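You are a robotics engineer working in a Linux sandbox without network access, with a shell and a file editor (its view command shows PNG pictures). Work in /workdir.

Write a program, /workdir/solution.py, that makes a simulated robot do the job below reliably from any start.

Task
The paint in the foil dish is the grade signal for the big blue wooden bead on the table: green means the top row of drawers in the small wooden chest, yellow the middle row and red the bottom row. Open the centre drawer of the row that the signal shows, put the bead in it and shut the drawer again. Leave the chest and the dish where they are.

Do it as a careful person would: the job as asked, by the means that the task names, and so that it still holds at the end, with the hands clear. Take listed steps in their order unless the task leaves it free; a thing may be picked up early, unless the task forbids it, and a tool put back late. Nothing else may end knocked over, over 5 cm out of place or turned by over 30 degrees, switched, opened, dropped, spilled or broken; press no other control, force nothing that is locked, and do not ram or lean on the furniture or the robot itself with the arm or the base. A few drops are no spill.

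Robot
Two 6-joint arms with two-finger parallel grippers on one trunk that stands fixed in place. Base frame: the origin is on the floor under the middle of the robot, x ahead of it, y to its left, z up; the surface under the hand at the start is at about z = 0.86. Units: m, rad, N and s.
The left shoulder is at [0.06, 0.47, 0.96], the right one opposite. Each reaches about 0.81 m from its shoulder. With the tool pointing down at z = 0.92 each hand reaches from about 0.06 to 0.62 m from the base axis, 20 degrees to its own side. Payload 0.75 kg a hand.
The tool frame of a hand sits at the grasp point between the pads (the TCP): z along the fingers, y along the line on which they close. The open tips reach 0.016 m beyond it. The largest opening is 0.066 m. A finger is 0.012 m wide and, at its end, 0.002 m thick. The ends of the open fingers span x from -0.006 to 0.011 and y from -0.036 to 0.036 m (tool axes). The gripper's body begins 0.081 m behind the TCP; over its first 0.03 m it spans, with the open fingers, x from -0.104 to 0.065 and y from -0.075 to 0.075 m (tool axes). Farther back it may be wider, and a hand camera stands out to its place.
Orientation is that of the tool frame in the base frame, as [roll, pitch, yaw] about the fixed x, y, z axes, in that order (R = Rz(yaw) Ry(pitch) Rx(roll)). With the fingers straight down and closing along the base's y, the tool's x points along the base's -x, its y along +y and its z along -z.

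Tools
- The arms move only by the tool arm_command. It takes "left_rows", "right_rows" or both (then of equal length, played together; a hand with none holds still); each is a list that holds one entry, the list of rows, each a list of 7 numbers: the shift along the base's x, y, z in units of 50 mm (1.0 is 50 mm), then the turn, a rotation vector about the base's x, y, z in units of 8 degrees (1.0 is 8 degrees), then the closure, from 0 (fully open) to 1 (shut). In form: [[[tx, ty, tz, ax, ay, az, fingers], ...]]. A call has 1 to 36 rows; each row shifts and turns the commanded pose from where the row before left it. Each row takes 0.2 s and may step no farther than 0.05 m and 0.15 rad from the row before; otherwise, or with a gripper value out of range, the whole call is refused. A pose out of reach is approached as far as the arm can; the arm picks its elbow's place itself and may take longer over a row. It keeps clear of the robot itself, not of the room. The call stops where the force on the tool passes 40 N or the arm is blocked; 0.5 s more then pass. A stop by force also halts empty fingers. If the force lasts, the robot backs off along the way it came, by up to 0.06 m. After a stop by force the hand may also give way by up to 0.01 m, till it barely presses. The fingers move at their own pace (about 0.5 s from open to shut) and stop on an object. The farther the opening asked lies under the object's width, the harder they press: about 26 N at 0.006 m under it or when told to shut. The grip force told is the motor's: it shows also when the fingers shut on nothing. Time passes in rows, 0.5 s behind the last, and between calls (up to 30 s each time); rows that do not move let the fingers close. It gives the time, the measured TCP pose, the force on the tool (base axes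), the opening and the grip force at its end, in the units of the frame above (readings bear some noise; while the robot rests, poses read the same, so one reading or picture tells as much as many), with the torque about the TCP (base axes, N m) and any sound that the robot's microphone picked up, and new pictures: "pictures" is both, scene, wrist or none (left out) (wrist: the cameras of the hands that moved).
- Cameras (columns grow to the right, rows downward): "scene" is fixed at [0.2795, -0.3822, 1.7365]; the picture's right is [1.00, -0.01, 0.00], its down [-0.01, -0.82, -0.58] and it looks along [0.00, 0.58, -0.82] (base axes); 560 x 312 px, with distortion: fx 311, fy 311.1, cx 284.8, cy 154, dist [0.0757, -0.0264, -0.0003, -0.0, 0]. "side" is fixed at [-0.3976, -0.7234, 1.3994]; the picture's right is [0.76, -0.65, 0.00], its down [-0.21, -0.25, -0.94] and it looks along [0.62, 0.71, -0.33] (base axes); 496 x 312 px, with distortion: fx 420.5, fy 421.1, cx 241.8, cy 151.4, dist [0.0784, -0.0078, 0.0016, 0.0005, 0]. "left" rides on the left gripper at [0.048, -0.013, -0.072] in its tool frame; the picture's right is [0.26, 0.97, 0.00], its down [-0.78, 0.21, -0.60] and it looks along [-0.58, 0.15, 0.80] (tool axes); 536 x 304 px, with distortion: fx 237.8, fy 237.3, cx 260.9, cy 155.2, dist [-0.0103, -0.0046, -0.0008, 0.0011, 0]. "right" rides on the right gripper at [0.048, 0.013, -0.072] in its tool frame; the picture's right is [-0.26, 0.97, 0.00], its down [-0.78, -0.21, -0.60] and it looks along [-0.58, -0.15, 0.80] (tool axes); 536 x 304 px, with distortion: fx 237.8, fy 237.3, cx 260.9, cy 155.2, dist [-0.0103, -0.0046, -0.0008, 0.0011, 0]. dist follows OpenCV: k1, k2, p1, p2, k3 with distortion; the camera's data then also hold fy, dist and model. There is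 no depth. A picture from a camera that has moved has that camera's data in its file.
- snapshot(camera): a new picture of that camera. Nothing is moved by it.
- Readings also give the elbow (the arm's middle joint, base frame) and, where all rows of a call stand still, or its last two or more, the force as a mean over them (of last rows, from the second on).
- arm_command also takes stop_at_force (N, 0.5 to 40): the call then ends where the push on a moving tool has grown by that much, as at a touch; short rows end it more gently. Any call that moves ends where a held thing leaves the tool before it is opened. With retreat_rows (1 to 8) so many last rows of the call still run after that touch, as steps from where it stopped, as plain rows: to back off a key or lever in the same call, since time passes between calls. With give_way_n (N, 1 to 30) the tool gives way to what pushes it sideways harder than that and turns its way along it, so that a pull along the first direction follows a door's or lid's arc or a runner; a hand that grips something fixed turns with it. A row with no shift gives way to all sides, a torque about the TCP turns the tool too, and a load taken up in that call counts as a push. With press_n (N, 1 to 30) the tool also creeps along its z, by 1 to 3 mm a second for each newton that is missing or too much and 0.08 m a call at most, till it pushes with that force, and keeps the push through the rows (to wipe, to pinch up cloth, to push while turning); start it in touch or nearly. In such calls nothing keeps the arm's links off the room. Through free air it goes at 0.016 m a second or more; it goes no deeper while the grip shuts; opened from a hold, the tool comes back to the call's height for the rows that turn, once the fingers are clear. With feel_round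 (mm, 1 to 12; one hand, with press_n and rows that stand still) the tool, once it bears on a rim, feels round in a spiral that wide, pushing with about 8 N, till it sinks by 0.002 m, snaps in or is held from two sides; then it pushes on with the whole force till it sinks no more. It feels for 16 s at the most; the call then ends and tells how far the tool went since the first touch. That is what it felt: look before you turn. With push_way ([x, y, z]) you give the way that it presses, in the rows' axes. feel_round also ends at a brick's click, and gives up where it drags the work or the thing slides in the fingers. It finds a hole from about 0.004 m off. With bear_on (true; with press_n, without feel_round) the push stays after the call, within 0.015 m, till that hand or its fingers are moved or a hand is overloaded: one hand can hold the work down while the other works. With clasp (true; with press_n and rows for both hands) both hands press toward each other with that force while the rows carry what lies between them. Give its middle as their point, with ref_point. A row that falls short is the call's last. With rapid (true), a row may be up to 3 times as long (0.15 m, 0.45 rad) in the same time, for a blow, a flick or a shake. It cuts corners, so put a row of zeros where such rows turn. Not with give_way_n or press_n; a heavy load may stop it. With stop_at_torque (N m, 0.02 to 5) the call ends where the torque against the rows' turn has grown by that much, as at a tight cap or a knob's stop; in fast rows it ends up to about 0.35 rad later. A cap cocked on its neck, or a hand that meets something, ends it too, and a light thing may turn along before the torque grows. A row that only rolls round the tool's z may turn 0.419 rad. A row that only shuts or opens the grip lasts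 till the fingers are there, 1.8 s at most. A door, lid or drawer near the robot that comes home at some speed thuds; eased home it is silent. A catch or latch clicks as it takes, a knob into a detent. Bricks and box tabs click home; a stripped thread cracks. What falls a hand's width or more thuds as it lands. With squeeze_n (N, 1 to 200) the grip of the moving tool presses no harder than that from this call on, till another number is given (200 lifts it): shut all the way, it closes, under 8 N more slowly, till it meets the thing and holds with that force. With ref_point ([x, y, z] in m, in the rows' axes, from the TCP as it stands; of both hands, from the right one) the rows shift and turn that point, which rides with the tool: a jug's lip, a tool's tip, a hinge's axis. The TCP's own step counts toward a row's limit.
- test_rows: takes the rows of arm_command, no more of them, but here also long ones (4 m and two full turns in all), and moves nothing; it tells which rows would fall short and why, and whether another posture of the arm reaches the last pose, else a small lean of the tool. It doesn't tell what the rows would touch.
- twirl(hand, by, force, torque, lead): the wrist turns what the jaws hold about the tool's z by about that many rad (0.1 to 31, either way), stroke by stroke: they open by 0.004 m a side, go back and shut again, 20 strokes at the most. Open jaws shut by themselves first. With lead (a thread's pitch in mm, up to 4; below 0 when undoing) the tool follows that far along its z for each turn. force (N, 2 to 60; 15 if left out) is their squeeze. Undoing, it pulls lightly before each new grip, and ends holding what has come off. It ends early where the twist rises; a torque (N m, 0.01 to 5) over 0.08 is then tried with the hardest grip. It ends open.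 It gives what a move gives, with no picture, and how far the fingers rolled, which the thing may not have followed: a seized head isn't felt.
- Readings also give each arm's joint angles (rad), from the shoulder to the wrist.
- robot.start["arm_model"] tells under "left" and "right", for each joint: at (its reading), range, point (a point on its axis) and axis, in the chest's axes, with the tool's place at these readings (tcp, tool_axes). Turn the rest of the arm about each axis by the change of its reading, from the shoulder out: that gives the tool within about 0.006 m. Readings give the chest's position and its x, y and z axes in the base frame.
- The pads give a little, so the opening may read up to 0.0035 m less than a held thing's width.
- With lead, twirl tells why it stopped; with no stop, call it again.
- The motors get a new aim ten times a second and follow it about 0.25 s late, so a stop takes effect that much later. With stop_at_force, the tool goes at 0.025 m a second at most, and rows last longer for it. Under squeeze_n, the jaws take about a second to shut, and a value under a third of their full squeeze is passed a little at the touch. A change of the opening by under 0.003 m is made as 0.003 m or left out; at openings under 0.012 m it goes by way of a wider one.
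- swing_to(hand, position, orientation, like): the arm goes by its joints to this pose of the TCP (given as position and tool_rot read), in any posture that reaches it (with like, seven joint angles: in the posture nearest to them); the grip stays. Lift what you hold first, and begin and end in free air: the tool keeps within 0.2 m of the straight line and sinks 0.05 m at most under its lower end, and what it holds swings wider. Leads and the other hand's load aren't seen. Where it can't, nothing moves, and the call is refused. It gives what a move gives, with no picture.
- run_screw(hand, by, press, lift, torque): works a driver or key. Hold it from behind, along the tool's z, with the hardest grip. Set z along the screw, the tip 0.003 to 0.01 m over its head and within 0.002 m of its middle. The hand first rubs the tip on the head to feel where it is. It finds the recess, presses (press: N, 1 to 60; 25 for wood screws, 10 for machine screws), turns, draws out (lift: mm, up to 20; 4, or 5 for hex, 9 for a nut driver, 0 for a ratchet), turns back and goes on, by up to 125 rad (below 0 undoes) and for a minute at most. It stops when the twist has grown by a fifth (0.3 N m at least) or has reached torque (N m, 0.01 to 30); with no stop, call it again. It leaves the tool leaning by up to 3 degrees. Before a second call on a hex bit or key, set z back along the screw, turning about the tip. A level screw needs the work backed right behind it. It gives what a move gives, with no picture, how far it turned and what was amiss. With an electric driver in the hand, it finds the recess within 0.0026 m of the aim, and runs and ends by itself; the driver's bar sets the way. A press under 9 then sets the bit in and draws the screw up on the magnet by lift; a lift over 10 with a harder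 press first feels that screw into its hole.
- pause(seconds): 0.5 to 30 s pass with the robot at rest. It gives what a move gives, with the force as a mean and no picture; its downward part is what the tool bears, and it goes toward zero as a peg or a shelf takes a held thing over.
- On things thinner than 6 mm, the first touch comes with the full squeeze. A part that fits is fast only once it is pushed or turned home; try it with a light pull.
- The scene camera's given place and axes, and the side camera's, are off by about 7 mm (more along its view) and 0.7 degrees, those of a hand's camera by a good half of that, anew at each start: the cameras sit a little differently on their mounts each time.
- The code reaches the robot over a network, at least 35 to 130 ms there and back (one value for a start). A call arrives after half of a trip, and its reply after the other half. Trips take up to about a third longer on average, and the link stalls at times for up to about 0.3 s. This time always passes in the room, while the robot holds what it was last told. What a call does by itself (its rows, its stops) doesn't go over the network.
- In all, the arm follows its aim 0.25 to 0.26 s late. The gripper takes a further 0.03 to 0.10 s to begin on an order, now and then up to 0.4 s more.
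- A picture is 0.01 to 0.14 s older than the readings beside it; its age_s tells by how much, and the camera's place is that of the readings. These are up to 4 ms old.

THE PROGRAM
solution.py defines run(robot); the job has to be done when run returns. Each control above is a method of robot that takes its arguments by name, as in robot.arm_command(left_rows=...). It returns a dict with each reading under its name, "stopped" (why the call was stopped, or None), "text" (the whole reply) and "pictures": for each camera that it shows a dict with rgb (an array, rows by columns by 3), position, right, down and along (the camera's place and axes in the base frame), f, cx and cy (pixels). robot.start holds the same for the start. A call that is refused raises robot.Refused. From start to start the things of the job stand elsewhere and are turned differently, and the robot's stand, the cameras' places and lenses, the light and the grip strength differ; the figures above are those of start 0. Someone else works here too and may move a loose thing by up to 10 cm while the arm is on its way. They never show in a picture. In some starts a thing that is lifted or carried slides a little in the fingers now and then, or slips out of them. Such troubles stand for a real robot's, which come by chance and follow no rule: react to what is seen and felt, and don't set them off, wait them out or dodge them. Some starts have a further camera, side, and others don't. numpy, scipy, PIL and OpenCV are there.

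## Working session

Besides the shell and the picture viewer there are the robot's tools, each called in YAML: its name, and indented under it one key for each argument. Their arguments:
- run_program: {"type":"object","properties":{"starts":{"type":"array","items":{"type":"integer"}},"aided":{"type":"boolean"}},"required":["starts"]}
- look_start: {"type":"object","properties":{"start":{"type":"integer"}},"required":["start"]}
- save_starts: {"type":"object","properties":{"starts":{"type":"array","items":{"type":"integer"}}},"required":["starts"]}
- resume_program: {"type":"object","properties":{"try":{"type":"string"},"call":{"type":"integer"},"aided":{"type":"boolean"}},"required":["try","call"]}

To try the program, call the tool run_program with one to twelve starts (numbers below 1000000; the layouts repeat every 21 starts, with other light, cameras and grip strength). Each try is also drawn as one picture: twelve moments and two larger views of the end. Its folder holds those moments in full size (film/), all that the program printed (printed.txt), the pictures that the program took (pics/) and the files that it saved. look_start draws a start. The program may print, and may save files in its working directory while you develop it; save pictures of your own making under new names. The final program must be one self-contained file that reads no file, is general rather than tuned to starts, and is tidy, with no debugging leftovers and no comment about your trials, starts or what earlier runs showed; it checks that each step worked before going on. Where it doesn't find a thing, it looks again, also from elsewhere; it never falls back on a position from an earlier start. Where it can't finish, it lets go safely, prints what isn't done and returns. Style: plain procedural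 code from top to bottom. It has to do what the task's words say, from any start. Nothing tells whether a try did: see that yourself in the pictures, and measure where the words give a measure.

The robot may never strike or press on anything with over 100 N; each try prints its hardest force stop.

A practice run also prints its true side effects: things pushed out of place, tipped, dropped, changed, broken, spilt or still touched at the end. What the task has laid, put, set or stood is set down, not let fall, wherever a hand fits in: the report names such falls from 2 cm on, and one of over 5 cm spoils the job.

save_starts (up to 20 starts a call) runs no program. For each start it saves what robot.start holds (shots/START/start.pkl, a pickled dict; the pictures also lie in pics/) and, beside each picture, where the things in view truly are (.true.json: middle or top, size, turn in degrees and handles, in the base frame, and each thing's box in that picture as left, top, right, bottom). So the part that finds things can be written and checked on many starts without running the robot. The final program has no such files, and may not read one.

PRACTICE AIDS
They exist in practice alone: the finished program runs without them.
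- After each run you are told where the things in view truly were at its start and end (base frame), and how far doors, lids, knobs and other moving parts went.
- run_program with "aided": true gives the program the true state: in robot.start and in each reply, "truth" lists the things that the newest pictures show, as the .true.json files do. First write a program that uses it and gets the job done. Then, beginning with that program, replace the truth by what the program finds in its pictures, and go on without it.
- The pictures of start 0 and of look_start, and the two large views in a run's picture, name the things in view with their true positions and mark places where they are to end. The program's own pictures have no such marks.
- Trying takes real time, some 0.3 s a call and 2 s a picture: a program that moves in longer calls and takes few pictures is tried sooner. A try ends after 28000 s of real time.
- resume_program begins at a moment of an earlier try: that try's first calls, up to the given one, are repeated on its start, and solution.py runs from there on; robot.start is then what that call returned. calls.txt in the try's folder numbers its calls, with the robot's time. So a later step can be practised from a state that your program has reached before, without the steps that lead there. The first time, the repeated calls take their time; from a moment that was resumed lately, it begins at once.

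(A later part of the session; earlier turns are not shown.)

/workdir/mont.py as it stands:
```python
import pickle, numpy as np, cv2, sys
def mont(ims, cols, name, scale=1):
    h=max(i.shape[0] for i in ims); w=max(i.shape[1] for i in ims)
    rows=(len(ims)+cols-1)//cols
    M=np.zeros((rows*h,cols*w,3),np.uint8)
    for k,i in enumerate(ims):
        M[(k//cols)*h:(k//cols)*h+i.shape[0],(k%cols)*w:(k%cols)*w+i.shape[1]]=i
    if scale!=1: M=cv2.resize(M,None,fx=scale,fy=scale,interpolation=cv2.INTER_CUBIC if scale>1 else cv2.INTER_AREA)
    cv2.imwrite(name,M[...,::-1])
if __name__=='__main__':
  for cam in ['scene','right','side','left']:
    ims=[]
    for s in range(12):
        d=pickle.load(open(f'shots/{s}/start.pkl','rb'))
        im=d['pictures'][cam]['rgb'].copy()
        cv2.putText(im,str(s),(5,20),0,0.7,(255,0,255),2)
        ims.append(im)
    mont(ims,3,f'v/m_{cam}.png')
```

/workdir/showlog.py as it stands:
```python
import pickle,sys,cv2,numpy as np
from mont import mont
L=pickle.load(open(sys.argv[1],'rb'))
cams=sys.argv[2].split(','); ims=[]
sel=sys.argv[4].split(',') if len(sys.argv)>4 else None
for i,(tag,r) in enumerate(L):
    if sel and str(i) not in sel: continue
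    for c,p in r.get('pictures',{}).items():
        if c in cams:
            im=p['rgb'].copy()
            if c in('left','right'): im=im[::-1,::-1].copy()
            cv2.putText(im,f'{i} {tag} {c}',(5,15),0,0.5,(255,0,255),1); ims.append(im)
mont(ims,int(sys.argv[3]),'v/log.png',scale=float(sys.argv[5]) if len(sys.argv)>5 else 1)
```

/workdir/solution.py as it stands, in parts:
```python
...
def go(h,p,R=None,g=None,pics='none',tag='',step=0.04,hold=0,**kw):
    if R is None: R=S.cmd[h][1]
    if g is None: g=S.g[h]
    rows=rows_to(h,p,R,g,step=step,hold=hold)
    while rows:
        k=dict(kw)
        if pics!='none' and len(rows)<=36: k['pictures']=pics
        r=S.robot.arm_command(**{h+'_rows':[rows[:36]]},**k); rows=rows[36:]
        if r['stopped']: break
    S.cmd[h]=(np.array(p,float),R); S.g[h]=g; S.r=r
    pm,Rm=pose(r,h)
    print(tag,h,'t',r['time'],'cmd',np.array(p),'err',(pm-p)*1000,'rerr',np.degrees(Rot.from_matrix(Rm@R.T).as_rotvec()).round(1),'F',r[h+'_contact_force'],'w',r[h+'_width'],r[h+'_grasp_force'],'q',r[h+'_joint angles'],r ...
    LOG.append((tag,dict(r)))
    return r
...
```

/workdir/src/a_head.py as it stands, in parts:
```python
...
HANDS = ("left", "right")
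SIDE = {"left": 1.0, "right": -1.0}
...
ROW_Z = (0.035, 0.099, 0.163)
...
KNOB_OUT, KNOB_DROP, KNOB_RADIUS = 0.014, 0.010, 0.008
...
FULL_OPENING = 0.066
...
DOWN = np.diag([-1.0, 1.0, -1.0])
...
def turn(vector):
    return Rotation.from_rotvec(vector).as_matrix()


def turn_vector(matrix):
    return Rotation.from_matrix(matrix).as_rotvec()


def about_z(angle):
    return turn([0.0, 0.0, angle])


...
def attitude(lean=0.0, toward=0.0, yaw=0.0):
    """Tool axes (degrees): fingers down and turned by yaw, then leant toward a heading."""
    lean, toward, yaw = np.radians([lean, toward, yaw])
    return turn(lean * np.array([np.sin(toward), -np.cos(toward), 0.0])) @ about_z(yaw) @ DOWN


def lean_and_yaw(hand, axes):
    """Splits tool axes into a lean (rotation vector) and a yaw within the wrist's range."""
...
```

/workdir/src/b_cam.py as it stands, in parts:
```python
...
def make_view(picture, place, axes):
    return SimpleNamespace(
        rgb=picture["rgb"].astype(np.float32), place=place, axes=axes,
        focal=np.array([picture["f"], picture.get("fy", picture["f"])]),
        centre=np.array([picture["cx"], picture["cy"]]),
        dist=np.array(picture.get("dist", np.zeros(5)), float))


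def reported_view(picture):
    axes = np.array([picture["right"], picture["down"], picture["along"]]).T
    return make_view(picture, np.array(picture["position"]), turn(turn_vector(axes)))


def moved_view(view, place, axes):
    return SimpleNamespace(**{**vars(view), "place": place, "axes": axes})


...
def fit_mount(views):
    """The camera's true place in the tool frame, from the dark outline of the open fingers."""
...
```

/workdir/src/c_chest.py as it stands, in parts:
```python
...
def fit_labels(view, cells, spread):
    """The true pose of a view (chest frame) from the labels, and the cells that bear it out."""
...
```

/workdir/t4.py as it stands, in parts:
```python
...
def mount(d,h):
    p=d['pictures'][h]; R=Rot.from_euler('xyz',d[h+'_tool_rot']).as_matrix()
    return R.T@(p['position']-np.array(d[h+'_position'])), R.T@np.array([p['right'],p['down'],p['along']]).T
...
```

View /workdir/v/a.png

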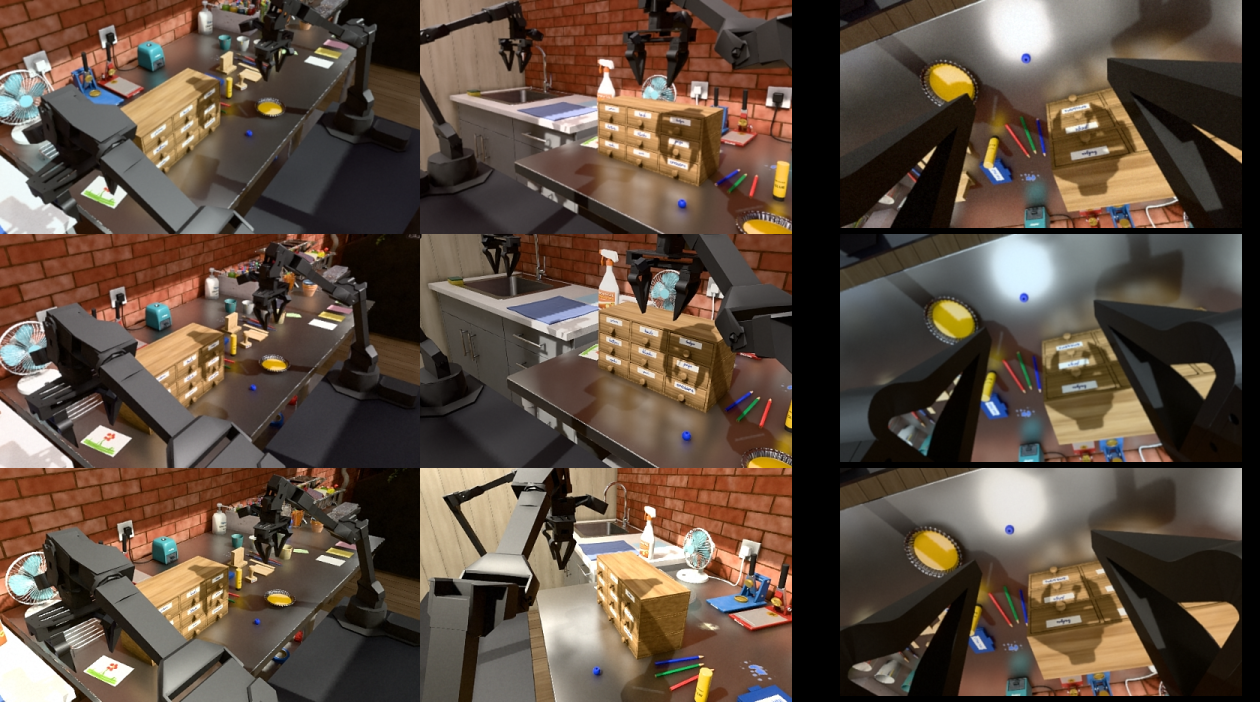

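```bash
cd /workdir; cat > src/f_move.py <<'E'
# ---------------------------------------------------------------- moving

def read_pose(state, hand):
    return (np.array(state.reading[f"{hand}_position"]),
            Rotation.from_euler("xyz", state.reading[f"{hand}_tool_rot"]).as_matrix())


def true_pose(state, hand):
    """The hand's reading, less the error that its camera last showed it to have."""
    place, axes = read_pose(state, hand)
    return place - state.shift[hand], state.twist[hand].T @ axes


def opening_of(state, hand):
    return state.reading[f"{hand}_width"]


def send(state, hand, rows, **options):
    """Plays rows; says whether they ran to their end."""
    for first in range(0, len(rows), 36):
        state.reading = state.robot.arm_command(**{f"{hand}_rows": [rows[first:first + 36]]}, **options)
        if state.reading["stopped"]:
            state.aim[hand] = read_pose(state, hand)
            return False
    return True


def command(state, hand, place, axes, step=0.03, **options):
    """Leads the hand's commanded pose straight to a new one."""
    start, start_axes = state.aim[hand]
    first, last = lean_and_yaw(hand, start_axes), lean_and_yaw(hand, axes)
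    sweep = np.linalg.norm((last - first)[:2]) + abs(last[2] - first[2])
    count = max(1, int(np.ceil(max(np.linalg.norm(place - start) / step, sweep / 0.14))))
    rows, before = [], start_axes
    for share in np.arange(1, count + 1) / count:
        between = first + share * (last - first)
        now = turn([between[0], between[1], 0.0]) @ about_z(between[2]) @ DOWN
        rows.append([*((place - start) / count / 0.05).tolist(),
                     *(np.degrees(turn_vector(now @ before.T)) / 8).tolist(), state.closure[hand]])
        before = now
    state.aim[hand] = (place, axes)
    return send(state, hand, rows, **options)


def move(state, hand, place, axes=None, step=0.03, **options):
    """Moves the hand to a true pose, as nearly as its soft joints follow."""
    axes = state.aim[hand][1] if axes is None else state.twist[hand] @ axes
    return command(state, hand, place + state.shift[hand], axes, step, **options)


def nudge(state, hand, by, step=0.01, **options):
    place, axes = state.aim[hand]
    return command(state, hand, place + by, axes, step, **options)


def settle(state, hand, place, within=0.0015, tries=5):
    """Takes up what the soft joints leave of the way to a true place."""
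    for _ in range(tries):
        miss = place - true_pose(state, hand)[0]
        lead = state.aim[hand][0] + miss - (place + state.shift[hand])
        if np.linalg.norm(miss) < within or np.linalg.norm(lead) > 0.025:
            break
        nudge(state, hand, 0.85 * miss)
    return np.linalg.norm(place - true_pose(state, hand)[0])


def set_fingers(state, hand, opening, **options):
    state.closure[hand] = float(1 - opening / FULL_OPENING)
    send(state, hand, [[0.0] * 6 + [state.closure[hand]]] * 2, **options)


def hand_view(state, hand):
    place, axes = true_pose(state, hand)
    picture = state.robot.snapshot(camera=hand)["pictures"][hand]
    return make_view(picture, place + axes @ state.mount[hand][0], axes @ state.mount[hand][1])


def look(state, hand):
    """Lets the hand come to rest and takes a picture with its camera."""
    send(state, hand, [[0.0] * 6 + [state.closure[hand]]], pictures="wrist")
    place, axes = true_pose(state, hand)
    return make_view(state.reading["pictures"][hand], place + axes @ state.mount[hand][0],
                     axes @ state.mount[hand][1])


def new_state(robot):
    state = SimpleNamespace(robot=robot, reading=robot.start, aim={}, closure={}, mount={}, shift={},
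                            twist={}, origin=None, heading=None)
    for hand in HANDS:
        place, axes = state.aim[hand] = read_pose(state, hand)
        camera = reported_view(robot.start["pictures"][hand])
        state.mount[hand] = (axes.T @ (camera.place - place), axes.T @ camera.axes)
        state.closure[hand], state.shift[hand], state.twist[hand] = 0.0, np.zeros(3), np.eye(3)
    return state


E
cat > dbg.py <<'E'
# ---- development logging
import pickle as _pk
np.set_printoptions(precision=4,suppress=True,linewidth=200)
LOG=[]
class Rec:
    def __init__(s,robot): s.r=robot; s.start=robot.start; s.Refused=robot.Refused; s.tag=''; LOG.append(('start',dict(robot.start)))
    def __getattr__(s,n):
        f=getattr(s.r,n)
        def g(**k):
            r=f(**k); LOG.append((s.tag,dict(r,args=k,fn=n))); return r
        return g
def save(): _pk.dump(LOG,open('log.pkl','wb'))
def rep(state,hand,tag):
    r=state.reading; p,R=true_pose(state,hand)
    print(len(LOG)-1,tag,'t',r['time'],'p',p,'lag',((read_pose(state,hand)[0]-state.aim[hand][0])*1000).round(1),'F',r[hand+'_contact_force'],'w',r[hand+'_width'],r[hand+'_grasp_force'],r['stopped'],[l for l in r['text'].split('\n') if 'sound' in l or 'heard' in l])
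E
cat > e3.py <<'E'
CELLS=[(c,r) for c in(-1,0,1) for r in range(3)]
def relook(state,hand,cells,spread):
    v=look(state,hand); O=state.origin
    f,ok=fit_labels(moved_view(v,v.place-O,v.axes),cells,spread)
    if len(ok)>=3:
        R=f.axes@state.mount[hand][1].T; p=f.place+O-R@state.mount[hand][0]
        pr,Rr=read_pose(state,hand); state.shift[hand]=pr-p; state.twist[hand]=Rr@R.T
    print('  look',len(LOG)-1,len(ok),'shift',(state.shift[hand]*1000).round(1),'twist',np.degrees(turn_vector(state.twist[hand])).round(1))
    return v
def run(robot):
    robot=Rec(robot); state=new_state(robot); state.origin=O=np.array([0.465,0.04,0.86])
    try:
        move(state,'right',np.array([0.22,-0.30,1.2]),attitude(0,0,0)); look(state,'right')
        h='left'
        move(state,h,np.array([0.25,0.04,1.1]),attitude(35)); v=look(state,h)
        m=state.mount[h]; state.mount[h]=(fit_mount([moved_view(v,*m)]),m[1]); print('mount',(state.mount[h][0]-m[0])*1000)
        relook(state,h,CELLS,0.07)
        for row in (1,2,0):
            robot.tag=f'row{row}'
            A=attitude(56); knob=O+[-KNOB_OUT,0,ROW_Z[row]-KNOB_DROP]; G=knob-A@[0.003,0,0.007]
            move(state,h,G+[-0.10,0,0.04],A); relook(state,h,CELLS,0.02)
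            move(state,h,G+[-0.03,0,0.005],A); relook(state,h,CELLS,0.02)
            print(settle(state,h,G+[-0.03,0,0])); rep(state,h,'pre')
            nudge(state,h,np.array([0.026,0,0])); rep(state,h,'near'); relook(state,h,CELLS,0.01)
            print(settle(state,h,G)); rep(state,h,'at'); relook(state,h,CELLS,0.01)
            set_fingers(state,h,0); rep(state,h,'grip'); look(state,h)
            for k in range(5):
                nudge(state,h,np.array([-0.021,0,0]),step=0.007); rep(state,h,'pull')
            look(state,h); robot.snapshot(camera='scene'); 
            set_fingers(state,h,0.066); rep(state,h,'open'); look(state,h)
            p=true_pose(state,h)[0]; nudge(state,h,np.array([-0.03,0,0.01])); look(state,h)
            move(state,h,O+[-0.15,0,0.17+0.064*row],attitude(30)); relook(state,h,[c for c in CELLS if c!=(0,row)],0.02)
            move(state,h,O+[-0.12,0,0.22+0.03*row],attitude(5)); relook(state,h,[c for c in CELLS if c!=(0,row)],0.02)
            move(state,h,O+[-0.17,0,0.2],attitude(30))
            move(state,h,p+[-0.04,0,0.005],A); relook(state,h,[c for c in CELLS if c!=(0,row)],0.02)
            settle(state,h,p+[-0.03,0,0]); nudge(state,h,np.array([0.026,0,0])); settle(state,h,p); rep(state,h,'at')
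            set_fingers(state,h,0); rep(state,h,'grip')
            for k in range(4):
                nudge(state,h,np.array([0.024,0,0]),step=0.007); rep(state,h,'push')
            for k in range(5):
                nudge(state,h,np.array([0.004,0,0]),step=0.004); rep(state,h,'push')
            set_fingers(state,h,0.066); rep(state,h,'open'); nudge(state,h,np.array([-0.05,0,0.01])); relook(state,h,CELLS,0.02)
        move(state,h,np.array([0.25,0.2,1.15]),attitude(20))
    finally: save()
E
cat src/a_head.py src/b_cam.py src/c_chest.py src/f_move.py dbg.py e3.py > solution.py
```

```text
(no output)
```

run_program:
  starts: [3]

```text
start 3: the program ran to its end; ended at 167 s after 138 calls; force stops 0; side effects: beads drawer was changed; picture: runs/005_start3/film.png
truly, at the start (base frame, m): blanks drawer middle [0.535, 0.04, 0.949], slid to 0.0 (shut 0.0, open 0.11); big bead middle [0.34, -0.16, 0.868], turned -180.0 degrees; pictures drawer middle [0.535, 0.164, 1.013], slid to 0.0 (shut 0.0, open 0.11); badges drawer middle [0.535, -0.084, 1.013], slid to 0.0 (shut 0.0, open 0.11); beads drawer middle [0.535, 0.04, 1.013], slid to 0.0 (shut 0.0, open 0.11); buttons drawer middle [0.535, 0.164, 0.949], slid to 0.0 (shut 0.0, open 0.11); pegs drawer middle [0.535, -0.084, 0.949], slid to 0.0 (shut 0.0, open 0.11); small wooden chest middle [0.54, 0.04, 0.959], turned -180.0 degrees; foil dish middle [0.35, -0.34, 0.872], turned -180.0 degrees; corks drawer middle [0.535, 0.164, 0.885], slid to 0.0 (shut 0.0, open 0.11); erasers drawer middle [0.535, -0.084, 0.885], slid to 0.0 (shut 0.0, open 0.11); spools drawer middle [0.535, 0.04, 0.885], slid to 0.0 (shut 0.0, open 0.11); glue stick cap middle [0.54, -0.32, 0.943], turned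 -90.0 degrees; glue stick middle [0.54, -0.32, 0.904], turned -90.0 degrees; blunt pencil middle [0.558, -0.222, 0.864], turned -91.0 degrees; blunt pencil middle [0.578, -0.191, 0.864], turned -97.0 degrees
truly, at the end (base frame, m): blanks drawer middle [0.547, 0.031, 0.949], slid to 0.0 (shut 0.0, open 0.11); big bead middle [0.34, -0.16, 0.868], turned -180.0 degrees; big bead middle [0.499, 0.061, 1.007], turned -178.0 degrees; pictures drawer middle [0.543, 0.154, 1.013], slid to 0.0 (shut 0.0, open 0.11); foil dish middle [0.35, -0.34, 0.872], turned -180.0 degrees; beads drawer middle [0.529, 0.03, 1.013], slid to 0.0186 (shut 0.0, open 0.11); buttons drawer middle [0.543, 0.154, 0.949], slid to 0.0 (shut 0.0, open 0.11); glue stick cap middle [0.54, -0.32, 0.943], turned -90.0 degrees; small wooden chest middle [0.552, 0.031, 0.959], turned -178.0 degrees; corks drawer middle [0.543, 0.154, 0.885], slid to 0.0 (shut 0.0, open 0.11); badges drawer middle [0.552, -0.093, 1.013], slid to 0.0 (shut 0.0, open 0.11); glue stick middle [0.54, -0.32, 0.904], turned -90.0 degrees; spools drawer middle [0.547, 0.031, 0.885], slid to 0.0 (shut 0.0, open 0.11)
truly, parts that move: blanks drawer slides from 0 (shut) to 110 (open) mm: 0 at the start, 0 to 97.9 on the way, 0 at the end; pictures drawer slides from 0 (shut) to 110 (open) mm: 0 at the start, 0 to 0 on the way, 0 at the end; badges drawer slides from 0 (shut) to 110 (open) mm: 0 at the start, 0 to 0 on the way, 0 at the end; beads drawer slides from 0 (shut) to 110 (open) mm: 0 at the start, 0 to 100.3 on the way, 18.6 at the end; buttons drawer slides from 0 (shut) to 110 (open) mm: 0 at the start, 0 to 0 on the way, 0 at the end; pegs drawer slides from 0 (shut) to 110 (open) mm: 0 at the start, 0 to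 0 on the way, 0 at the end; corks drawer slides from 0 (shut) to 110 (open) mm: 0 at the start, 0 to 0 on the way, 0 at the end; erasers drawer slides from 0 (shut) to 110 (open) mm: 0 at the start, 0 to 0 on the way, 0 at the end
[]
  look 102 5 shift [ 15.  -15.7   6.6] twist [ 2.3 -2.2  1.2]
0.03932211120087726
102 at t 121.1 p [0.4118 0.0458 0.9081] lag [-31.2   8.4  11.6] F [-6.2, 12.9, 4.2] w 0.0659 0.0 None []
  look 103 5 shift [ 15.1 -15.7   6.6] twist [ 2.3 -2.2  1.3]
104 grip t 123.8 p [0.4124 0.0438 0.9084] lag [-30.5   6.4  11.9] F [-1.7, 0.1, 2.2] w 0.0 26.0 None []
106 pull t 126.0 p [0.399  0.046  0.9048] lag [-22.9   8.6   8.3] F [9.1, -12.6, 0.5] w 0.0 25.6 None []
107 pull t 127.4 p [0.3777 0.0463 0.9047] lag [-23.2   8.9   8.2] F [9.2, -12.6, -1.4] w 0.0 25.8 None []
108 pull t 129.0 p [0.3576 0.0466 0.905 ] lag [-22.3   9.2   8.5] F [8.7, -11.8, 0.2] w 0.0 25.6 None []
109 pull t 130.4 p [0.3354 0.046  0.905 ] lag [-23.5   8.6   8.5] F [7.3, -12.0, -1.8] w 0.0 26.2 None []
110 pull t 131.8 p [0.3132 0.0454 0.9048] lag [-24.7   8.    8.3] F [5.4, -8.9, -1.7] w 0.0 26.0 None []
113 open t 134.1 p [0.3118 0.0458 0.9046] lag [-26.1   8.4   8.1] F [3.4, -5.1, -0.6] w 0.0659 0.0 None []
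  look 118 7 shift [ 16.2 -16.1   1.7] twist [ 2.9 -2.   1.7]
  look 120 6 shift [ 15.  -14.1  -1.1] twist [ 3.1 -0.7  1.5]
  look 123 5 shift [ 15.4 -20.4   6.4] twist [ 2.  -2.6  1.1]
124 at t 147.8 p [0.265  0.0587 0.9171] lag [-31.4   6.9  15.1] F [-1.5, -3.1, 4.2] w 0.0659 0.1 None []
125 grip t 149.2 p [0.2655 0.0583 0.9168] lag [-30.9   6.5  14.8] F [-0.2, -0.8, 3.7] w 0.0 25.8 None []
126 push t 150.6 p [0.2891 0.061  0.915 ] lag [-31.3   9.2  13. ] F [-3.0, 12.9, 4.0] w 0.0 25.7 None []
127 push t 152.0 p [0.3131 0.0618 0.9153] lag [-31.3  10.   13.3] F [-3.8, 12.2, 4.6] w 0.0 25.3 None []
128 push t 153.4 p [0.3365 0.0616 0.9152] lag [-31.9   9.8  13.2] F [-4.5, 13.1, 4.1] w 0.0 25.7 None []
129 push t 154.9 p [0.3611 0.0612 0.9148] lag [-31.3   9.4  12.8] F [-3.4, 13.1, 4.4] w 0.0 26.2 None []
130 push t 155.9 p [0.3641 0.0608 0.9139] lag [-32.3   9.   11.9] F [-4.2, 11.7, 4.2] w 0.0 25.8 None []
131 push t 156.9 p [0.3685 0.0611 0.9141] lag [-31.9   9.3  12.1] F [-6.7, 12.3, 4.4] w 0.0 25.9 None []
132 push t 157.9 p [0.3719 0.0606 0.9142] lag [-32.5   8.8  12.2] F [-4.8, 12.6, 3.8] w 0.0 25.4 None []
133 push t 158.9 p [0.3762 0.0606 0.9135] lag [-32.2   8.8  11.5] F [-6.4, 13.2, 4.6] w 0.0 25.9 None []
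134 push t 159.9 p [0.3804 0.0601 0.9134] lag [-32.    8.3  11.4] F [-6.2, 13.2, 4.4] w 0.0 26.3 None []
135 open t 161.4 p [0.3811 0.0589 0.9128] lag [-31.3   7.1  10.8] F [-5.3, 12.3, 4.5] w 0.0659 0.0 None []
  look 137 6 shift [ 15.3 -18.2   6.8] twist [ 2.2 -2.3  1.2]
```

```bash
cd /workdir; head -66 runs/005_start3/printed.txt | cut -c1-170; python3 - <<'E'
import pickle
L=pickle.load(open('runs/005_start3/log.pkl','rb'))
print([i for i,(t,r) in enumerate(L) if r.get('pictures')])
for i,(t,r) in enumerate(L):
    if r['stopped'] or 'short' in r['text'] or 'reach' in r['text']: print(i,r['stopped'],[l for l in r['text'].split('\n') if not l.startswith(('left_','right_','chest','time'))])
E
```

```text
mount [-5.4  3.4 -0.6]
  look 5 6 shift [ 5.   4.1 -0.3] twist [ 3.  -1.2 -0.5]
  look 7 7 shift [4.7 1.9 3.3] twist [ 2.9 -1.8 -0.5]
  look 9 5 shift [4.5 1.3 3.3] twist [ 3.1 -1.6 -0.6]
0.00033505491018272074
11 pre t 13.1 p [0.4171 0.0399 0.9556] lag [-3.3  5.3 -0.9] F [-6.5, 14.7, 0.9] w 0.0659 0.1 None []
12 near t 14.3 p [0.4415 0.0389 0.9551] lag [-4.9  4.3 -1.4] F [-8.2, 13.7, -0.3] w 0.0659 0.1 None []
  look 13 4 shift [4.3 1.4 3.1] twist [ 3.2 -1.5 -0.4]
0.0005413872976961852
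14 at t 16.1 p [0.4464 0.0398 0.9556] lag [-4.4  4.1 -1.1] F [-8.4, 13.5, 0.0] w 0.0659 0.1 None []
  look 15 3 shift [4.2 1.5 3. ] twist [ 3.2 -1.5 -0.6]
16 grip t 18.6 p [0.4475 0.0392 0.9552] lag [-3.4  3.6 -1.6] F [-4.4, 8.0, 2.5] w 0.0166 33.2 None []
18 pull t 20.8 p [0.4335 0.0393 0.9554] lag [ 3.6  3.7 -1.4] F [10.4, -11.1, 3.4] w 0.0166 33.1 None []
19 pull t 22.2 p [0.4135 0.0393 0.9556] lag [ 4.6  3.7 -1.2] F [9.7, -12.7, 4.3] w 0.0166 32.8 None []
20 pull t 23.6 p [0.3935 0.0392 0.9558] lag [ 5.6  3.6 -1. ] F [9.2, -10.8, 1.4] w 0.0166 33.3 None []
21 pull t 25.1 p [0.3712 0.039  0.9558] lag [ 4.3  3.4 -1. ] F [9.2, -12.7, 1.8] w 0.0166 32.9 None []
22 pull t 26.5 p [0.3504 0.039  0.9561] lag [ 4.5  3.4 -0.7] F [7.4, -10.9, 1.0] w 0.0166 32.8 None []
25 open t 29.5 p [0.3499 0.0389 0.9561] lag [ 4.   3.3 -0.7] F [1.1, 0.7, 1.4] w 0.0659 0.0 None []
  look 30 6 shift [ 3.9  2.6 -0.5] twist [ 3.1 -0.7 -0.4]
  look 32 5 shift [ 2.   3.9 -2.5] twist [ 2.8  0.2 -0.6]
  look 35 5 shift [5.7 0.  4.8] twist [ 2.6 -2.1 -0.6]
39 at t 45.6 p [0.3494 0.0387 0.955 ] lag [-11.    6.6  -4.5] F [-4.9, 12.6, 0.8] w 0.0659 0.1 None []
40 grip t 47.1 p [0.3508 0.0387 0.9558] lag [-9.6  6.6 -3.7] F [-3.1, 2.9, 3.5] w 0.0166 33.1 None []
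41 push t 48.5 p [0.3723 0.0388 0.9556] lag [-12.1   6.7  -3.9] F [-7.8, 17.5, 1.4] w 0.0166 33.3 None []
42 push t 49.9 p [0.3962 0.0389 0.9553] lag [-12.2   6.8  -4.2] F [-8.5, 15.5, 2.3] w 0.0166 32.6 None []
43 push t 51.3 p [0.4204 0.039  0.9551] lag [-12.    6.9  -4.4] F [-9.3, 18.6, 1.3] w 0.0166 33.1 None []
44 push t 52.7 p [0.4445 0.0394 0.955 ] lag [-11.9   7.3  -4.5] F [-10.7, 16.5, 2.3] w 0.0166 33.3 None []
45 push t 53.7 p [0.4476 0.0393 0.9548] lag [-12.8   7.2  -4.7] F [-14.4, 18.2, 2.2] w 0.0166 33.0 None ['heard: thud']
46 push t 54.9 p [0.4485 0.038  0.9547] lag [-15.9   5.9  -4.8] F [-16.6, 20.3, 2.0] w 0.0166 32.5 None []
47 push t 55.9 p [0.452  0.0356 0.9547] lag [-16.4   3.5  -4.8] F [-18.4, 18.4, 3.4] w 0.0166 33.0 None []
48 push t 57.0 p [0.4549 0.0338 0.9546] lag [-17.5   1.7  -4.9] F [-18.0, 17.5, 3.6] w 0.0166 33.3 None []
49 push t 58.0 p [0.4576 0.0326 0.9548] lag [-18.8   0.5  -4.7] F [-17.9, 17.4, 2.8] w 0.0166 32.6 None []
50 open t 59.4 p [0.4581 0.0309 0.9529] lag [-18.3  -1.2  -6.6] F [-11.3, 5.8, 1.4] w 0.0659 0.1 None []
  look 52 5 shift [15.  -7.7  3.3] twist [ 3.  -1.6  0.8]
  look 54 5 shift [14.4 -8.8  3.3] twist [ 2.8 -1.8  1.2]
  look 56 5 shift [14.6 -7.3  3.3] twist [ 3.  -1.5  1.2]
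0.0011154403603189748
58 pre t 69.0 p [0.4166 0.0404 1.0204] lag [-10.7   6.   -3.6] F [-7.9, 12.0, -0.4] w 0.0659 0.0 None []
59 near t 70.2 p [0.4424 0.0395 1.0197] lag [-10.9   5.1  -4.3] F [-9.3, 15.3, -1.1] w 0.0659 0.0 None []
  look 60 3 shift [14.1 -6.9  3.1] twist [ 3.1 -1.4  1.4]
0.0011482388596252202
61 at t 72.0 p [0.4461 0.0393 1.019 ] lag [-10.6   4.2  -4.5] F [-9.6, 15.4, -1.8] w 0.0659 0.0 None []
  look 62 3 shift [14.1 -6.8  3. ] twist [ 3.1 -1.2  1.3]
63 grip t 74.5 p [0.4472 0.0389 1.0194] lag [-9.5  3.9 -4.2] F [-4.7, 10.3, 1.5] w 0.0166 32.8 None []
65 pull t 76.7 p [0.4338 0.0386 1.0195] lag [-1.9  3.6 -4.1] F [10.4, -14.1, 5.3] w 0.0166 33.3 None []
66 pull t 78.1 p [0.412  0.0382 1.0197] lag [-2.7  3.2 -3.9] F [11.0, -15.0, 4.7] w 0.0166 32.9 None []
67 pull t 79.5 p [0.3907 0.0376 1.0199] lag [-3.   2.6 -3.7] F [10.4, -16.5, 4.9] w 0.0166 33.3 None []
68 pull t 81.0 p [0.3706 0.037  1.0202] lag [-2.1  2.  -3.4] F [9.8, -13.9, 4.0] w 0.0166 32.5 None []
69 pull t 82.4 p [0.3482 0.0365 1.0203] lag [-3.5  1.5 -3.3] F [9.1, -17.5, 4.9] w 0.0166 32.9 None []
72 open t 84.7 p [0.343  0.0372 1.0145] lag [-8.7  2.2 -9.1] F [2.5, -4.1, -1.3] w 0.0659 0.0 None []
  look 77 5 shift [13.4 -9.7 -0.9] twist [ 2.9 -0.4  1.5]
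  look 79 6 shift [12.7 -8.8 -2.2] twist [ 2.8 -0.   1.4]
  look 82 3 shift [ 13.9 -13.7   6.6] twist [ 2.1 -2.1  1.2]
83 at t 97.8 p [0.2966 0.0496 1.0242] lag [-31.1   7.4  13.5] F [-1.8, 7.8, 2.1] w 0.0659 0.1 None []
84 grip t 99.2 p [0.2978 0.0491 1.0224] lag [-29.9   6.9  11.7] F [-1.7, 13.2, 0.5] w 0.0 23.0 None []
85 push t 100.6 p [0.3202 0.0507 1.0218] lag [-31.5   8.5  11.1] F [-3.5, 13.5, 0.9] w 0.0 23.1 None []
86 push t 102.0 p [0.3432 0.05   1.0229] lag [-32.5   7.8  12.2] F [-8.2, 17.0, 2.1] w 0.0 23.2 None []
87 push t 103.4 p [0.3676 0.0508 1.0227] lag [-32.1   8.6  12. ] F [-9.7, 17.1, 1.5] w 0.0 22.8 None []
88 push t 104.9 p [0.3923 0.0512 1.0225] lag [-31.4   9.   11.8] F [-9.7, 17.7, 1.2] w 0.0 22.5 None []
89 push t 105.9 p [0.3955 0.0511 1.0226] lag [-32.2   8.9  11.9] F [-9.7, 16.8, 1.6] w 0.0 23.1 None []
90 push t 106.9 p [0.3998 0.0513 1.0225] lag [-31.9   9.1  11.8] F [-9.9, 16.9, 2.1] w 0.0 22.4 None []
91 push t 107.9 p [0.4041 0.0514 1.0225] lag [-31.6   9.2  11.8] F [-10.4, 17.1, 2.1] w 0.0 23.1 None []
92 push t 108.9 p [0.408  0.0514 1.0225] lag [-31.7   9.2  11.8] F [-11.3, 18.7, 1.5] w 0.0 23.4 None []
93 push t 109.9 p [0.4118 0.0515 1.0224] lag [-31.9   9.3  11.7] F [-10.0, 17.2, 1.5] w 0.0 23.1 None []
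94 open t 111.4 p [0.4147 0.0509 1.0213] lag [-29.    8.7  10.6] F [-5.4, 12.4, 1.4] w 0.0659 0.1 None []
  look 96 4 shift [ 14.9 -15.7   5.2] twist [ 2.5 -2.2  2. ]
[0, 2, 4, 5, 7, 9, 13, 15, 17, 23, 24, 26, 28, 30, 32, 35, 52, 54, 56, 60, 62, 64, 70, 71, 73, 75, 77, 79, 82, 96, 98, 100, 102, 103, 105, 111, 112, 114, 116, 118, 120, 123, 137]
31 None ['left hand out of reach, approached as far as the arm can: row 4 (row 4: the arm is stretched; short by 0.006 m and 0.07 rad)', "left joints allow a turn about the tool's z of: [3.84, -2.094]"]
78 None ['left hand out of reach, approached as far as the arm can: row 2 (row 2: the arm is stretched; short by 0.006 m and 0.07 rad)', "left joints allow a turn about the tool's z of: [4.014, -2.094]"]
```

```bash
cd /workdir; python3 showlog.py runs/005_start3/log.pkl left,scene 3 15,17,23,24,28,30,32,35,71,77,79,82
```

```text
(no output)
```

View /workdir/v/log.png

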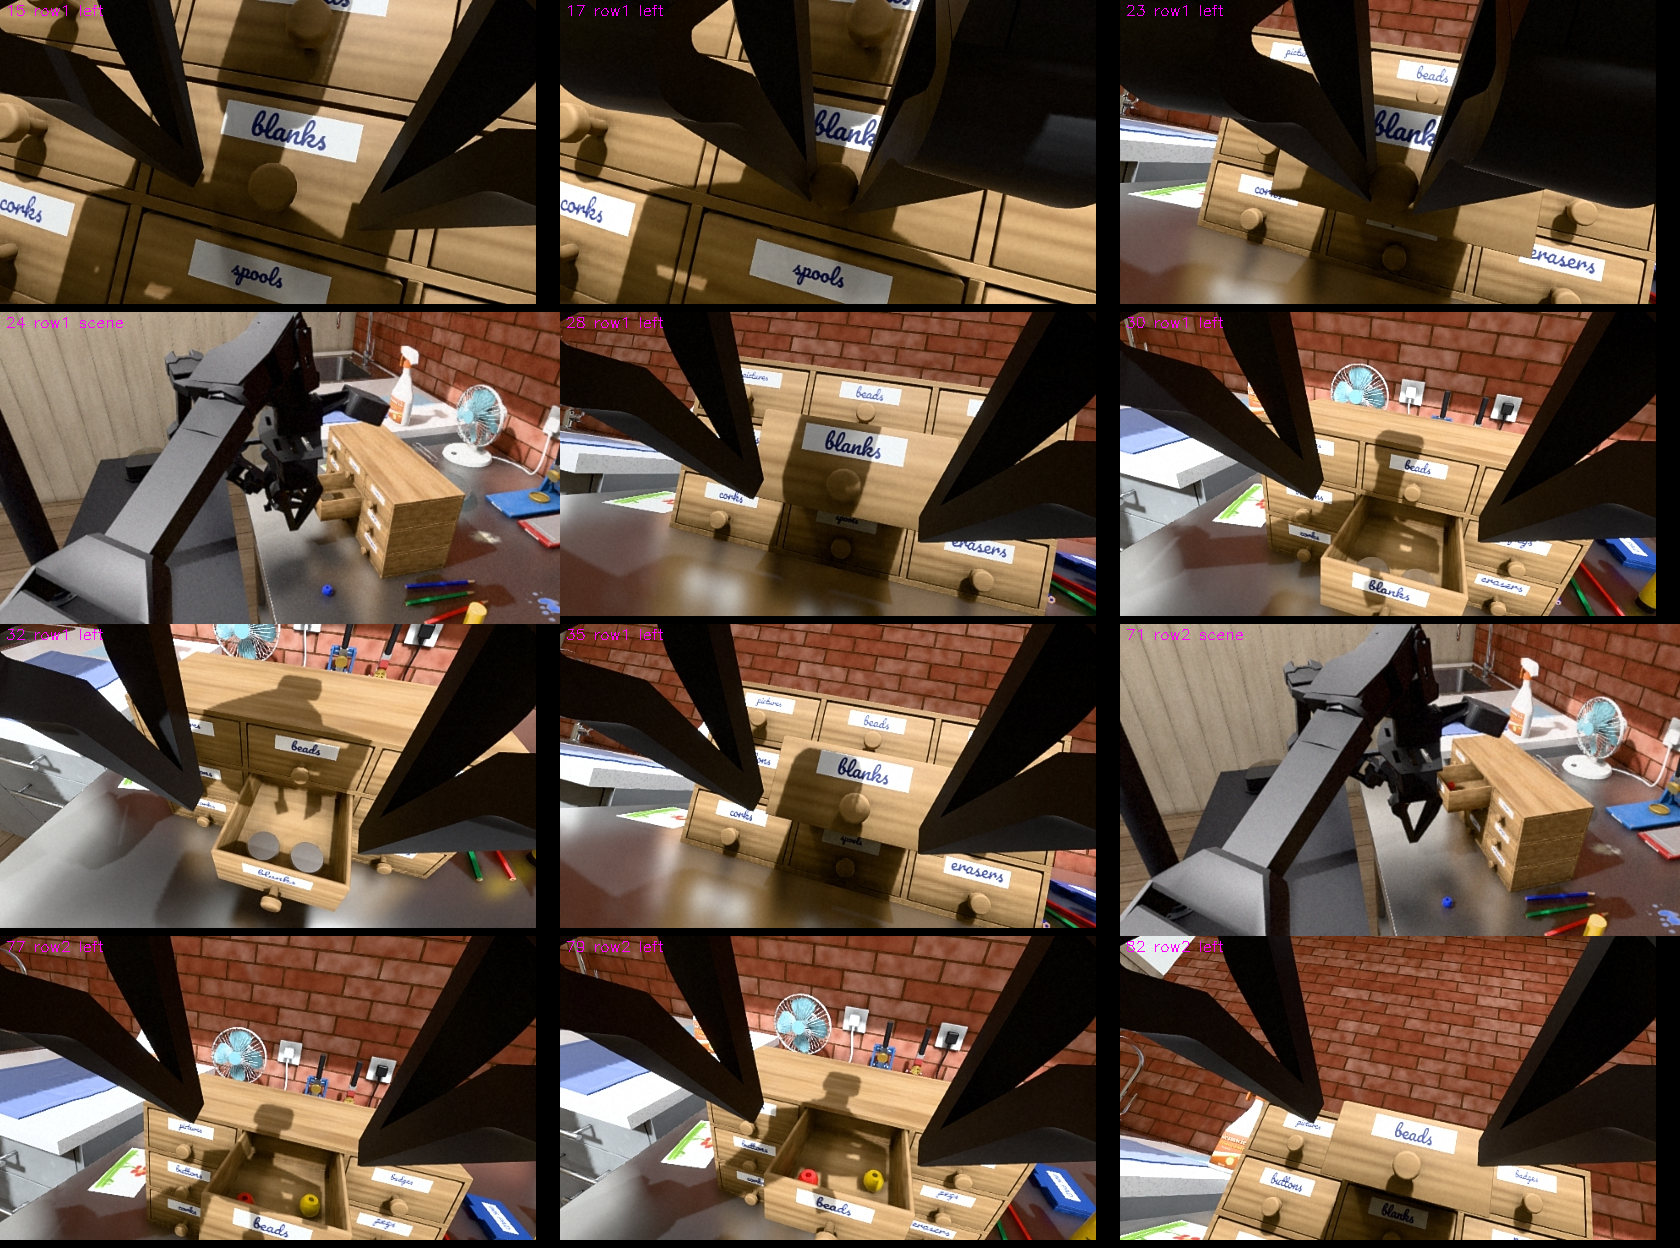

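```bash
cd /workdir; cat > t6.py <<'E'
exec(''.join(open('src/'+f).read() for f in['a_head.py']))
np.set_printoptions(precision=3,suppress=True,linewidth=200)
def hand_balls(hand, opening):
    rods=[((-0.02,0,-0.115),(-0.06,0,-0.12),0.02),((0,0,-0.14),(0,0,-0.2),0.042),((0.025,-0.008*SIDE[hand],-0.085),(0.053,-0.013*SIDE[hand],-0.078),0.014)]
    for s in(1,-1):
        y=opening/2
        rods+=[((-0.001+0.014*s,-0.062,-0.087),(-0.001+0.014*s,0.062,-0.087),0.015),((-0.096,0.009*s,-0.108),(-0.075,0.009*s,-0.12),0.019)]
        for xt,xb in((-0.001,-0.021),(0.007,0.021)):
            tip=(xt,s*(y+0.001),0.015)
            rods+=[(tip,(xb,s*(y+0.007),-0.04),0.0015),(tip,(0.85*xb,s*(y+0.025),-0.038),0.0015),((0.85*xb,s*(y+0.018),-0.045),(0.85*xb,s*(y+0.018),-0.07),0.008)]
    B=[]
    for a,b,r in rods:
        a,b=np.array(a),np.array(b); n=int(np.linalg.norm(b-a)/max(0.007,r))+2
        B+=[[*p,r] for p in np.linspace(a,b,n)]
    return np.array(B)
def boxes(row,d):
    B=[((0,-0.189,0),(0.15,0.189,0.198))]
    for r in range(3):
        x=-d if r==row else 0
        B.append(((x-0.017,-0.008,ROW_Z[r]-0.018),(x,0.008,ROW_Z[r]-0.002)))
        for c in(-1,1): B.append(((-0.017,c*0.124-0.008,ROW_Z[r]-0.018),(0,c*0.124+0.008,ROW_Z[r]-0.002)))
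    z=ROW_Z[row]
    B+=[((-d,-0.058,z-0.029),(-d+0.008,0.058,z+0.029)),((-d,0.052,z-0.029),(0,0.058,z+0.025)),((-d,-0.058,z-0.029),(0,-0.052,z+0.025))]
    return np.array(B)
def clear(P,r,B):
    q=np.abs(P[...,None,:]-B.mean(1))-(B[:,1]-B[:,0])/2
    d=np.linalg.norm(np.maximum(q,0),axis=-1)+np.minimum(q.max(-1),0)
    return (d.min(-1)-r).min(-1)
O=np.array([0.465,0.04,0.86]); d=0.103
for hand in('right','left'):
  H=hand_balls(hand,0.032).astype(np.float32); print(len(H))
  par=[(l,t,(t+o+180+SIDE[hand]*50)%360-180-SIDE[hand]*50) for l in range(0,51,5) for t in range(-90,91,10) for o in(-20,0,20,160,180,200)]
  A=np.array([attitude(*p) for p in par]); par=np.array(par)
  for row in(0,1,2):
    res=[]
    for u in(0.03,0.04,0.05,0.06,0.07,0.078):
      for y in(-0.02,0,0.02):
        b=np.array([-u,y,ROW_Z[row]-0.024+0.011]); p=b-A@[0.003,0,0.0095]
        sh=np.array([0.06,0.47*SIDE[hand],0.96])
        w=p+O-0.2*A[:,:,2]
        up=-A[:,:,2]*0.06/-A[:,2:,2]
        ok=(np.linalg.norm(w-sh,axis=1)<0.585)&(np.linalg.norm(w+up-sh,axis=1)<0.59)
        waist=np.degrees(np.arctan2(w[:,1]-sh[1],w[:,0]-sh[0])); ok&=np.abs(par[:,2]-waist)<160
        if not ok.any(): continue
        P=(p[ok,None]+np.einsum('nij,kj->nki',A[ok],H[:,:3])).astype(np.float32)
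        c=clear(P,H[:,3],boxes(row,d).astype(np.float32))
        for back in(0,1):
            m=(np.cos(np.radians(par[ok][:,2]-par[ok][:,1]))<0)==back
            if m.any():
                k=np.argmax(np.where(m,c,-1)); res.append((round(c[k]*1000,1),u,y,par[ok][k].tolist(),back))
    for back in(0,1):
        print(hand,row,back,[tuple(map(lambda v:v if isinstance(v,list) else float(v),max([r for r in res if r[1]==u and r[4]==back],default=(0,))[:4])) for u in(0.03,0.04,0.05,0.06,0.07,0.078)])
E
time python3 t6.py
```

```text
137
right 0 0 [(-0.699999988079071, 0.03, 0.0, [40.0, 0.0, 0.0]), (-2.0, 0.04, 0.0, [35.0, 20.0, 0.0]), (-3.799999952316284, 0.05, 0.02, [40.0, 30.0, 30.0]), (-3.700000047683716, 0.06, 0.02, [35.0, 20.0, 40.0]), (-3.700000047683716, 0.07, -0.02, [50.0, 60.0, 40.0]), (-4.0, 0.078, -0.02, [40.0, 30.0, 10.0])]
right 0 1 [(6.599999904632568, 0.03, 0.0, [30.0, 0.0, 180.0]), (4.5, 0.04, 0.0, [20.0, 20.0, 180.0]), (0.8999999761581421, 0.05, 0.0, [15.0, 30.0, 190.0]), (-1.2000000476837158, 0.06, 0.0, [15.0, 30.0, 190.0]), (-3.299999952316284, 0.07, -0.02, [45.0, 30.0, 190.0]), (-3.700000047683716, 0.078, 0.02, [35.0, 10.0, 190.0])]
right 1 0 [(3.0, 0.03, 0.02, [30.0, 30.0, 10.0]), (3.9000000953674316, 0.04, 0.02, [30.0, 30.0, 10.0]), (0.6000000238418579, 0.05, 0.0, [25.0, 20.0, 0.0]), (-0.10000000149011612, 0.06, 0.0, [20.0, 30.0, 10.0]), (-3.700000047683716, 0.07, -0.02, [50.0, 60.0, 40.0]), (-3.9000000953674316, 0.078, -0.02, [20.0, 10.0, 10.0])]
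right 1 1 [(5.0, 0.03, 0.02, [30.0, 30.0, 190.0]), (2.9000000953674316, 0.04, 0.0, [25.0, 20.0, 180.0]), (-1.0, 0.05, 0.0, [20.0, 30.0, 190.0]), (-3.700000047683716, 0.06, 0.02, [30.0, 30.0, 210.0]), (-3.299999952316284, 0.07, -0.02, [45.0, 30.0, 190.0]), (-3.700000047683716, 0.078, 0.02, [35.0, 10.0, 190.0])]
right 2 0 [(1.2000000476837158, 0.03, 0.0, [30.0, 60.0, 80.0]), (3.200000047683716, 0.04, 0.0, [30.0, 70.0, 90.0]), (-1.7999999523162842, 0.05, 0.02, [35.0, 80.0, 100.0]), (-3.5999999046325684, 0.06, -0.02, [45.0, 90.0, 90.0]), (-3.700000047683716, 0.07, -0.02, [50.0, 60.0, 40.0]), (-4.0, 0.078, -0.02, [40.0, 30.0, 10.0])]
right 2 1 [(2.0999999046325684, 0.03, 0.02, [35.0, 30.0, 190.0]), (0.699999988079071, 0.04, 0.02, [35.0, 80.0, -100.0]), (2.5, 0.05, 0.02, [35.0, 90.0, -90.0]), (-3.4000000953674316, 0.06, -0.02, [40.0, 90.0, -90.0]), (-3.299999952316284, 0.07, -0.02, [45.0, 30.0, 190.0]), (-3.700000047683716, 0.078, 0.0, [35.0, 10.0, 190.0])]
137
left 0 0 [(-0.699999988079071, 0.03, 0.0, [40.0, 0.0, 0.0]), (-2.0, 0.04, 0.0, [35.0, -20.0, 0.0]), (-3.799999952316284, 0.05, 0.02, [40.0, -30.0, -30.0]), (-3.700000047683716, 0.06, 0.02, [35.0, 20.0, 40.0]), (-3.700000047683716, 0.07, 0.02, [50.0, -60.0, -40.0]), (-4.0, 0.078, 0.02, [40.0, -30.0, -10.0])]
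left 0 1 [(7.699999809265137, 0.03, 0.0, [25.0, 0.0, -180.0]), (8.699999809265137, 0.04, 0.0, [20.0, 0.0, -180.0]), (4.5, 0.05, 0.0, [10.0, 10.0, -170.0]), (4.400000095367432, 0.06, 0.0, [5.0, 30.0, -170.0]), (-0.20000000298023224, 0.07, 0.0, [0.0, -20.0, -180.0]), (-3.700000047683716, 0.078, 0.02, [35.0, -10.0, -190.0])]
left 1 0 [(9.5, 0.03, 0.0, [20.0, 0.0, 0.0]), (9.600000381469727, 0.04, 0.0, [20.0, 0.0, 0.0]), (8.100000381469727, 0.05, 0.0, [15.0, 0.0, 0.0]), (1.899999976158142, 0.06, 0.0, [15.0, -30.0, -10.0]), (-0.20000000298023224, 0.07, 0.0, [10.0, 0.0, 0.0]), (-3.9000000953674316, 0.078, 0.02, [20.0, -10.0, -10.0])]
left 1 1 [(7.699999809265137, 0.03, 0.0, [25.0, 0.0, -180.0]), (8.699999809265137, 0.04, 0.0, [20.0, 0.0, -180.0]), (4.199999809265137, 0.05, 0.0, [15.0, -20.0, -180.0]), (3.299999952316284, 0.06, 0.0, [5.0, -20.0, -180.0]), (-1.7000000476837158, 0.07, 0.0, [5.0, -20.0, -180.0]), (-3.700000047683716, 0.078, 0.02, [35.0, -10.0, -190.0])]
left 2 0 [(7.400000095367432, 0.03, 0.0, [20.0, -10.0, 10.0]), (9.300000190734863, 0.04, 0.0, [25.0, 0.0, 0.0]), (5.699999809265137, 0.05, 0.0, [15.0, -20.0, 0.0]), (1.899999976158142, 0.06, 0.0, [15.0, -30.0, -10.0]), (-3.5999999046325684, 0.07, 0.02, [10.0, -10.0, 10.0]), (-3.9000000953674316, 0.078, 0.02, [20.0, -10.0, -10.0])]
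left 2 1 [(9.5, 0.03, 0.0, [25.0, 0.0, -180.0]), (4.5, 0.04, 0.0, [20.0, -20.0, -180.0]), (4.199999809265137, 0.05, 0.0, [15.0, -20.0, -180.0]), (-1.2000000476837158, 0.06, 0.0, [15.0, -30.0, -190.0]), (-3.299999952316284, 0.07, 0.02, [45.0, -30.0, -190.0]), (-3.700000047683716, 0.078, 0.02, [35.0, -10.0, -190.0])]
real	0m7.499s
user	0m7.175s
sys	0m0.400s
```

```bash
cd /workdir; python3 - <<'E'
s=open('src/f_move.py').read()
s=s.replace('''        if state.reading["stopped"]:
''','''        if state.reading["stopped"] or "out of reach" in state.reading["text"]:
''')
open('src/f_move.py','w').write(s)
s=open('e3.py').read()
open('e4.py','w').write(s[:s.index('def run')]+'''
def run(robot):
    robot=Rec(robot); state=new_state(robot); state.origin=O=np.array([0.465,0.04,0.86])
    try:
        robot.tag='survey'
        for h in('right','left'):
            move(state,h,np.array([0.21,0.23*SIDE[h],1.17]),attitude(15)); v=look(state,h)
            m=state.mount[h]; state.mount[h]=(fit_mount([moved_view(v,*m),make_view(robot.start['pictures'][h],*m)]),m[1]); print('mount',(state.mount[h][0]-m[0])*1000)
        robot.snapshot(camera='scene')
        move(state,'right',np.array([0.26,-0.40,1.15]),attitude(0)); look(state,'right')
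        h='left'; robot.tag='front'
        move(state,h,np.array([0.24,0.04,1.09]),attitude(35)); relook(state,h,CELLS,0.07)
        row=0
        A=attitude(56); knob=O+[-KNOB_OUT,0,ROW_Z[row]-KNOB_DROP]; G=knob-A@[0.003,0,0.007]
        move(state,h,G+[-0.10,0,0.05],A); relook(state,h,CELLS,0.02)
        move(state,h,G+[-0.03,0,0.012],A); relook(state,h,CELLS,0.02)
        print(settle(state,h,G+[-0.03,0,0])); rep(state,h,'pre')
        nudge(state,h,np.array([0.026,0,0])); rep(state,h,'near')
        print(settle(state,h,G)); rep(state,h,'at'); relook(state,h,CELLS,0.01)
        set_fingers(state,h,0); rep(state,h,'grip')
        for k in range(5):
            nudge(state,h,np.array([-0.022,0,0]),step=0.007); rep(state,h,'pull')
        set_fingers(state,h,0.066); rep(state,h,'open')
        robot.tag='drawer'
        nudge(state,h,np.array([-0.03,0,0.01])); look(state,h)
        cs=[c for c in CELLS if c!=(0,row)]
        move(state,h,O+[-0.15,0,0.15],attitude(30)); relook(state,h,cs,0.02)
        move(state,h,O+[-0.09,0.0,0.15],attitude(5)); relook(state,h,cs,0.02)
        move(state,h,O+[-0.10,0.06,0.15],attitude(5,0,-15)); relook(state,h,cs,0.02)
        move(state,h,O+[-0.10,-0.04,0.15],attitude(10,-60,5)); relook(state,h,cs,0.02)
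        robot.tag='bead'
        A=attitude(42,-66,-66); B=np.array([0.34,-0.16,0.868]); G=B-A@[0.003,0,0.0095]
        move(state,h,G-0.10*A[:,2]+[-0.03,0,0.06],A); look(state,h)
        move(state,h,G-0.07*A[:,2],A); set_fingers(state,h,0.045); look(state,h)
        move(state,h,G-0.02*A[:,2]+[0,0,0.01],A); look(state,h)
        move(state,h,G+[0,0,0.012],A); look(state,h); rep(state,h,'low')
        move(state,h,G-0.10*A[:,2]+[-0.03,0,0.06],A)
    finally: save()
''')
E
cat src/a_head.py src/b_cam.py src/c_chest.py src/f_move.py dbg.py e4.py > solution.py
```

```text
(no output)
```

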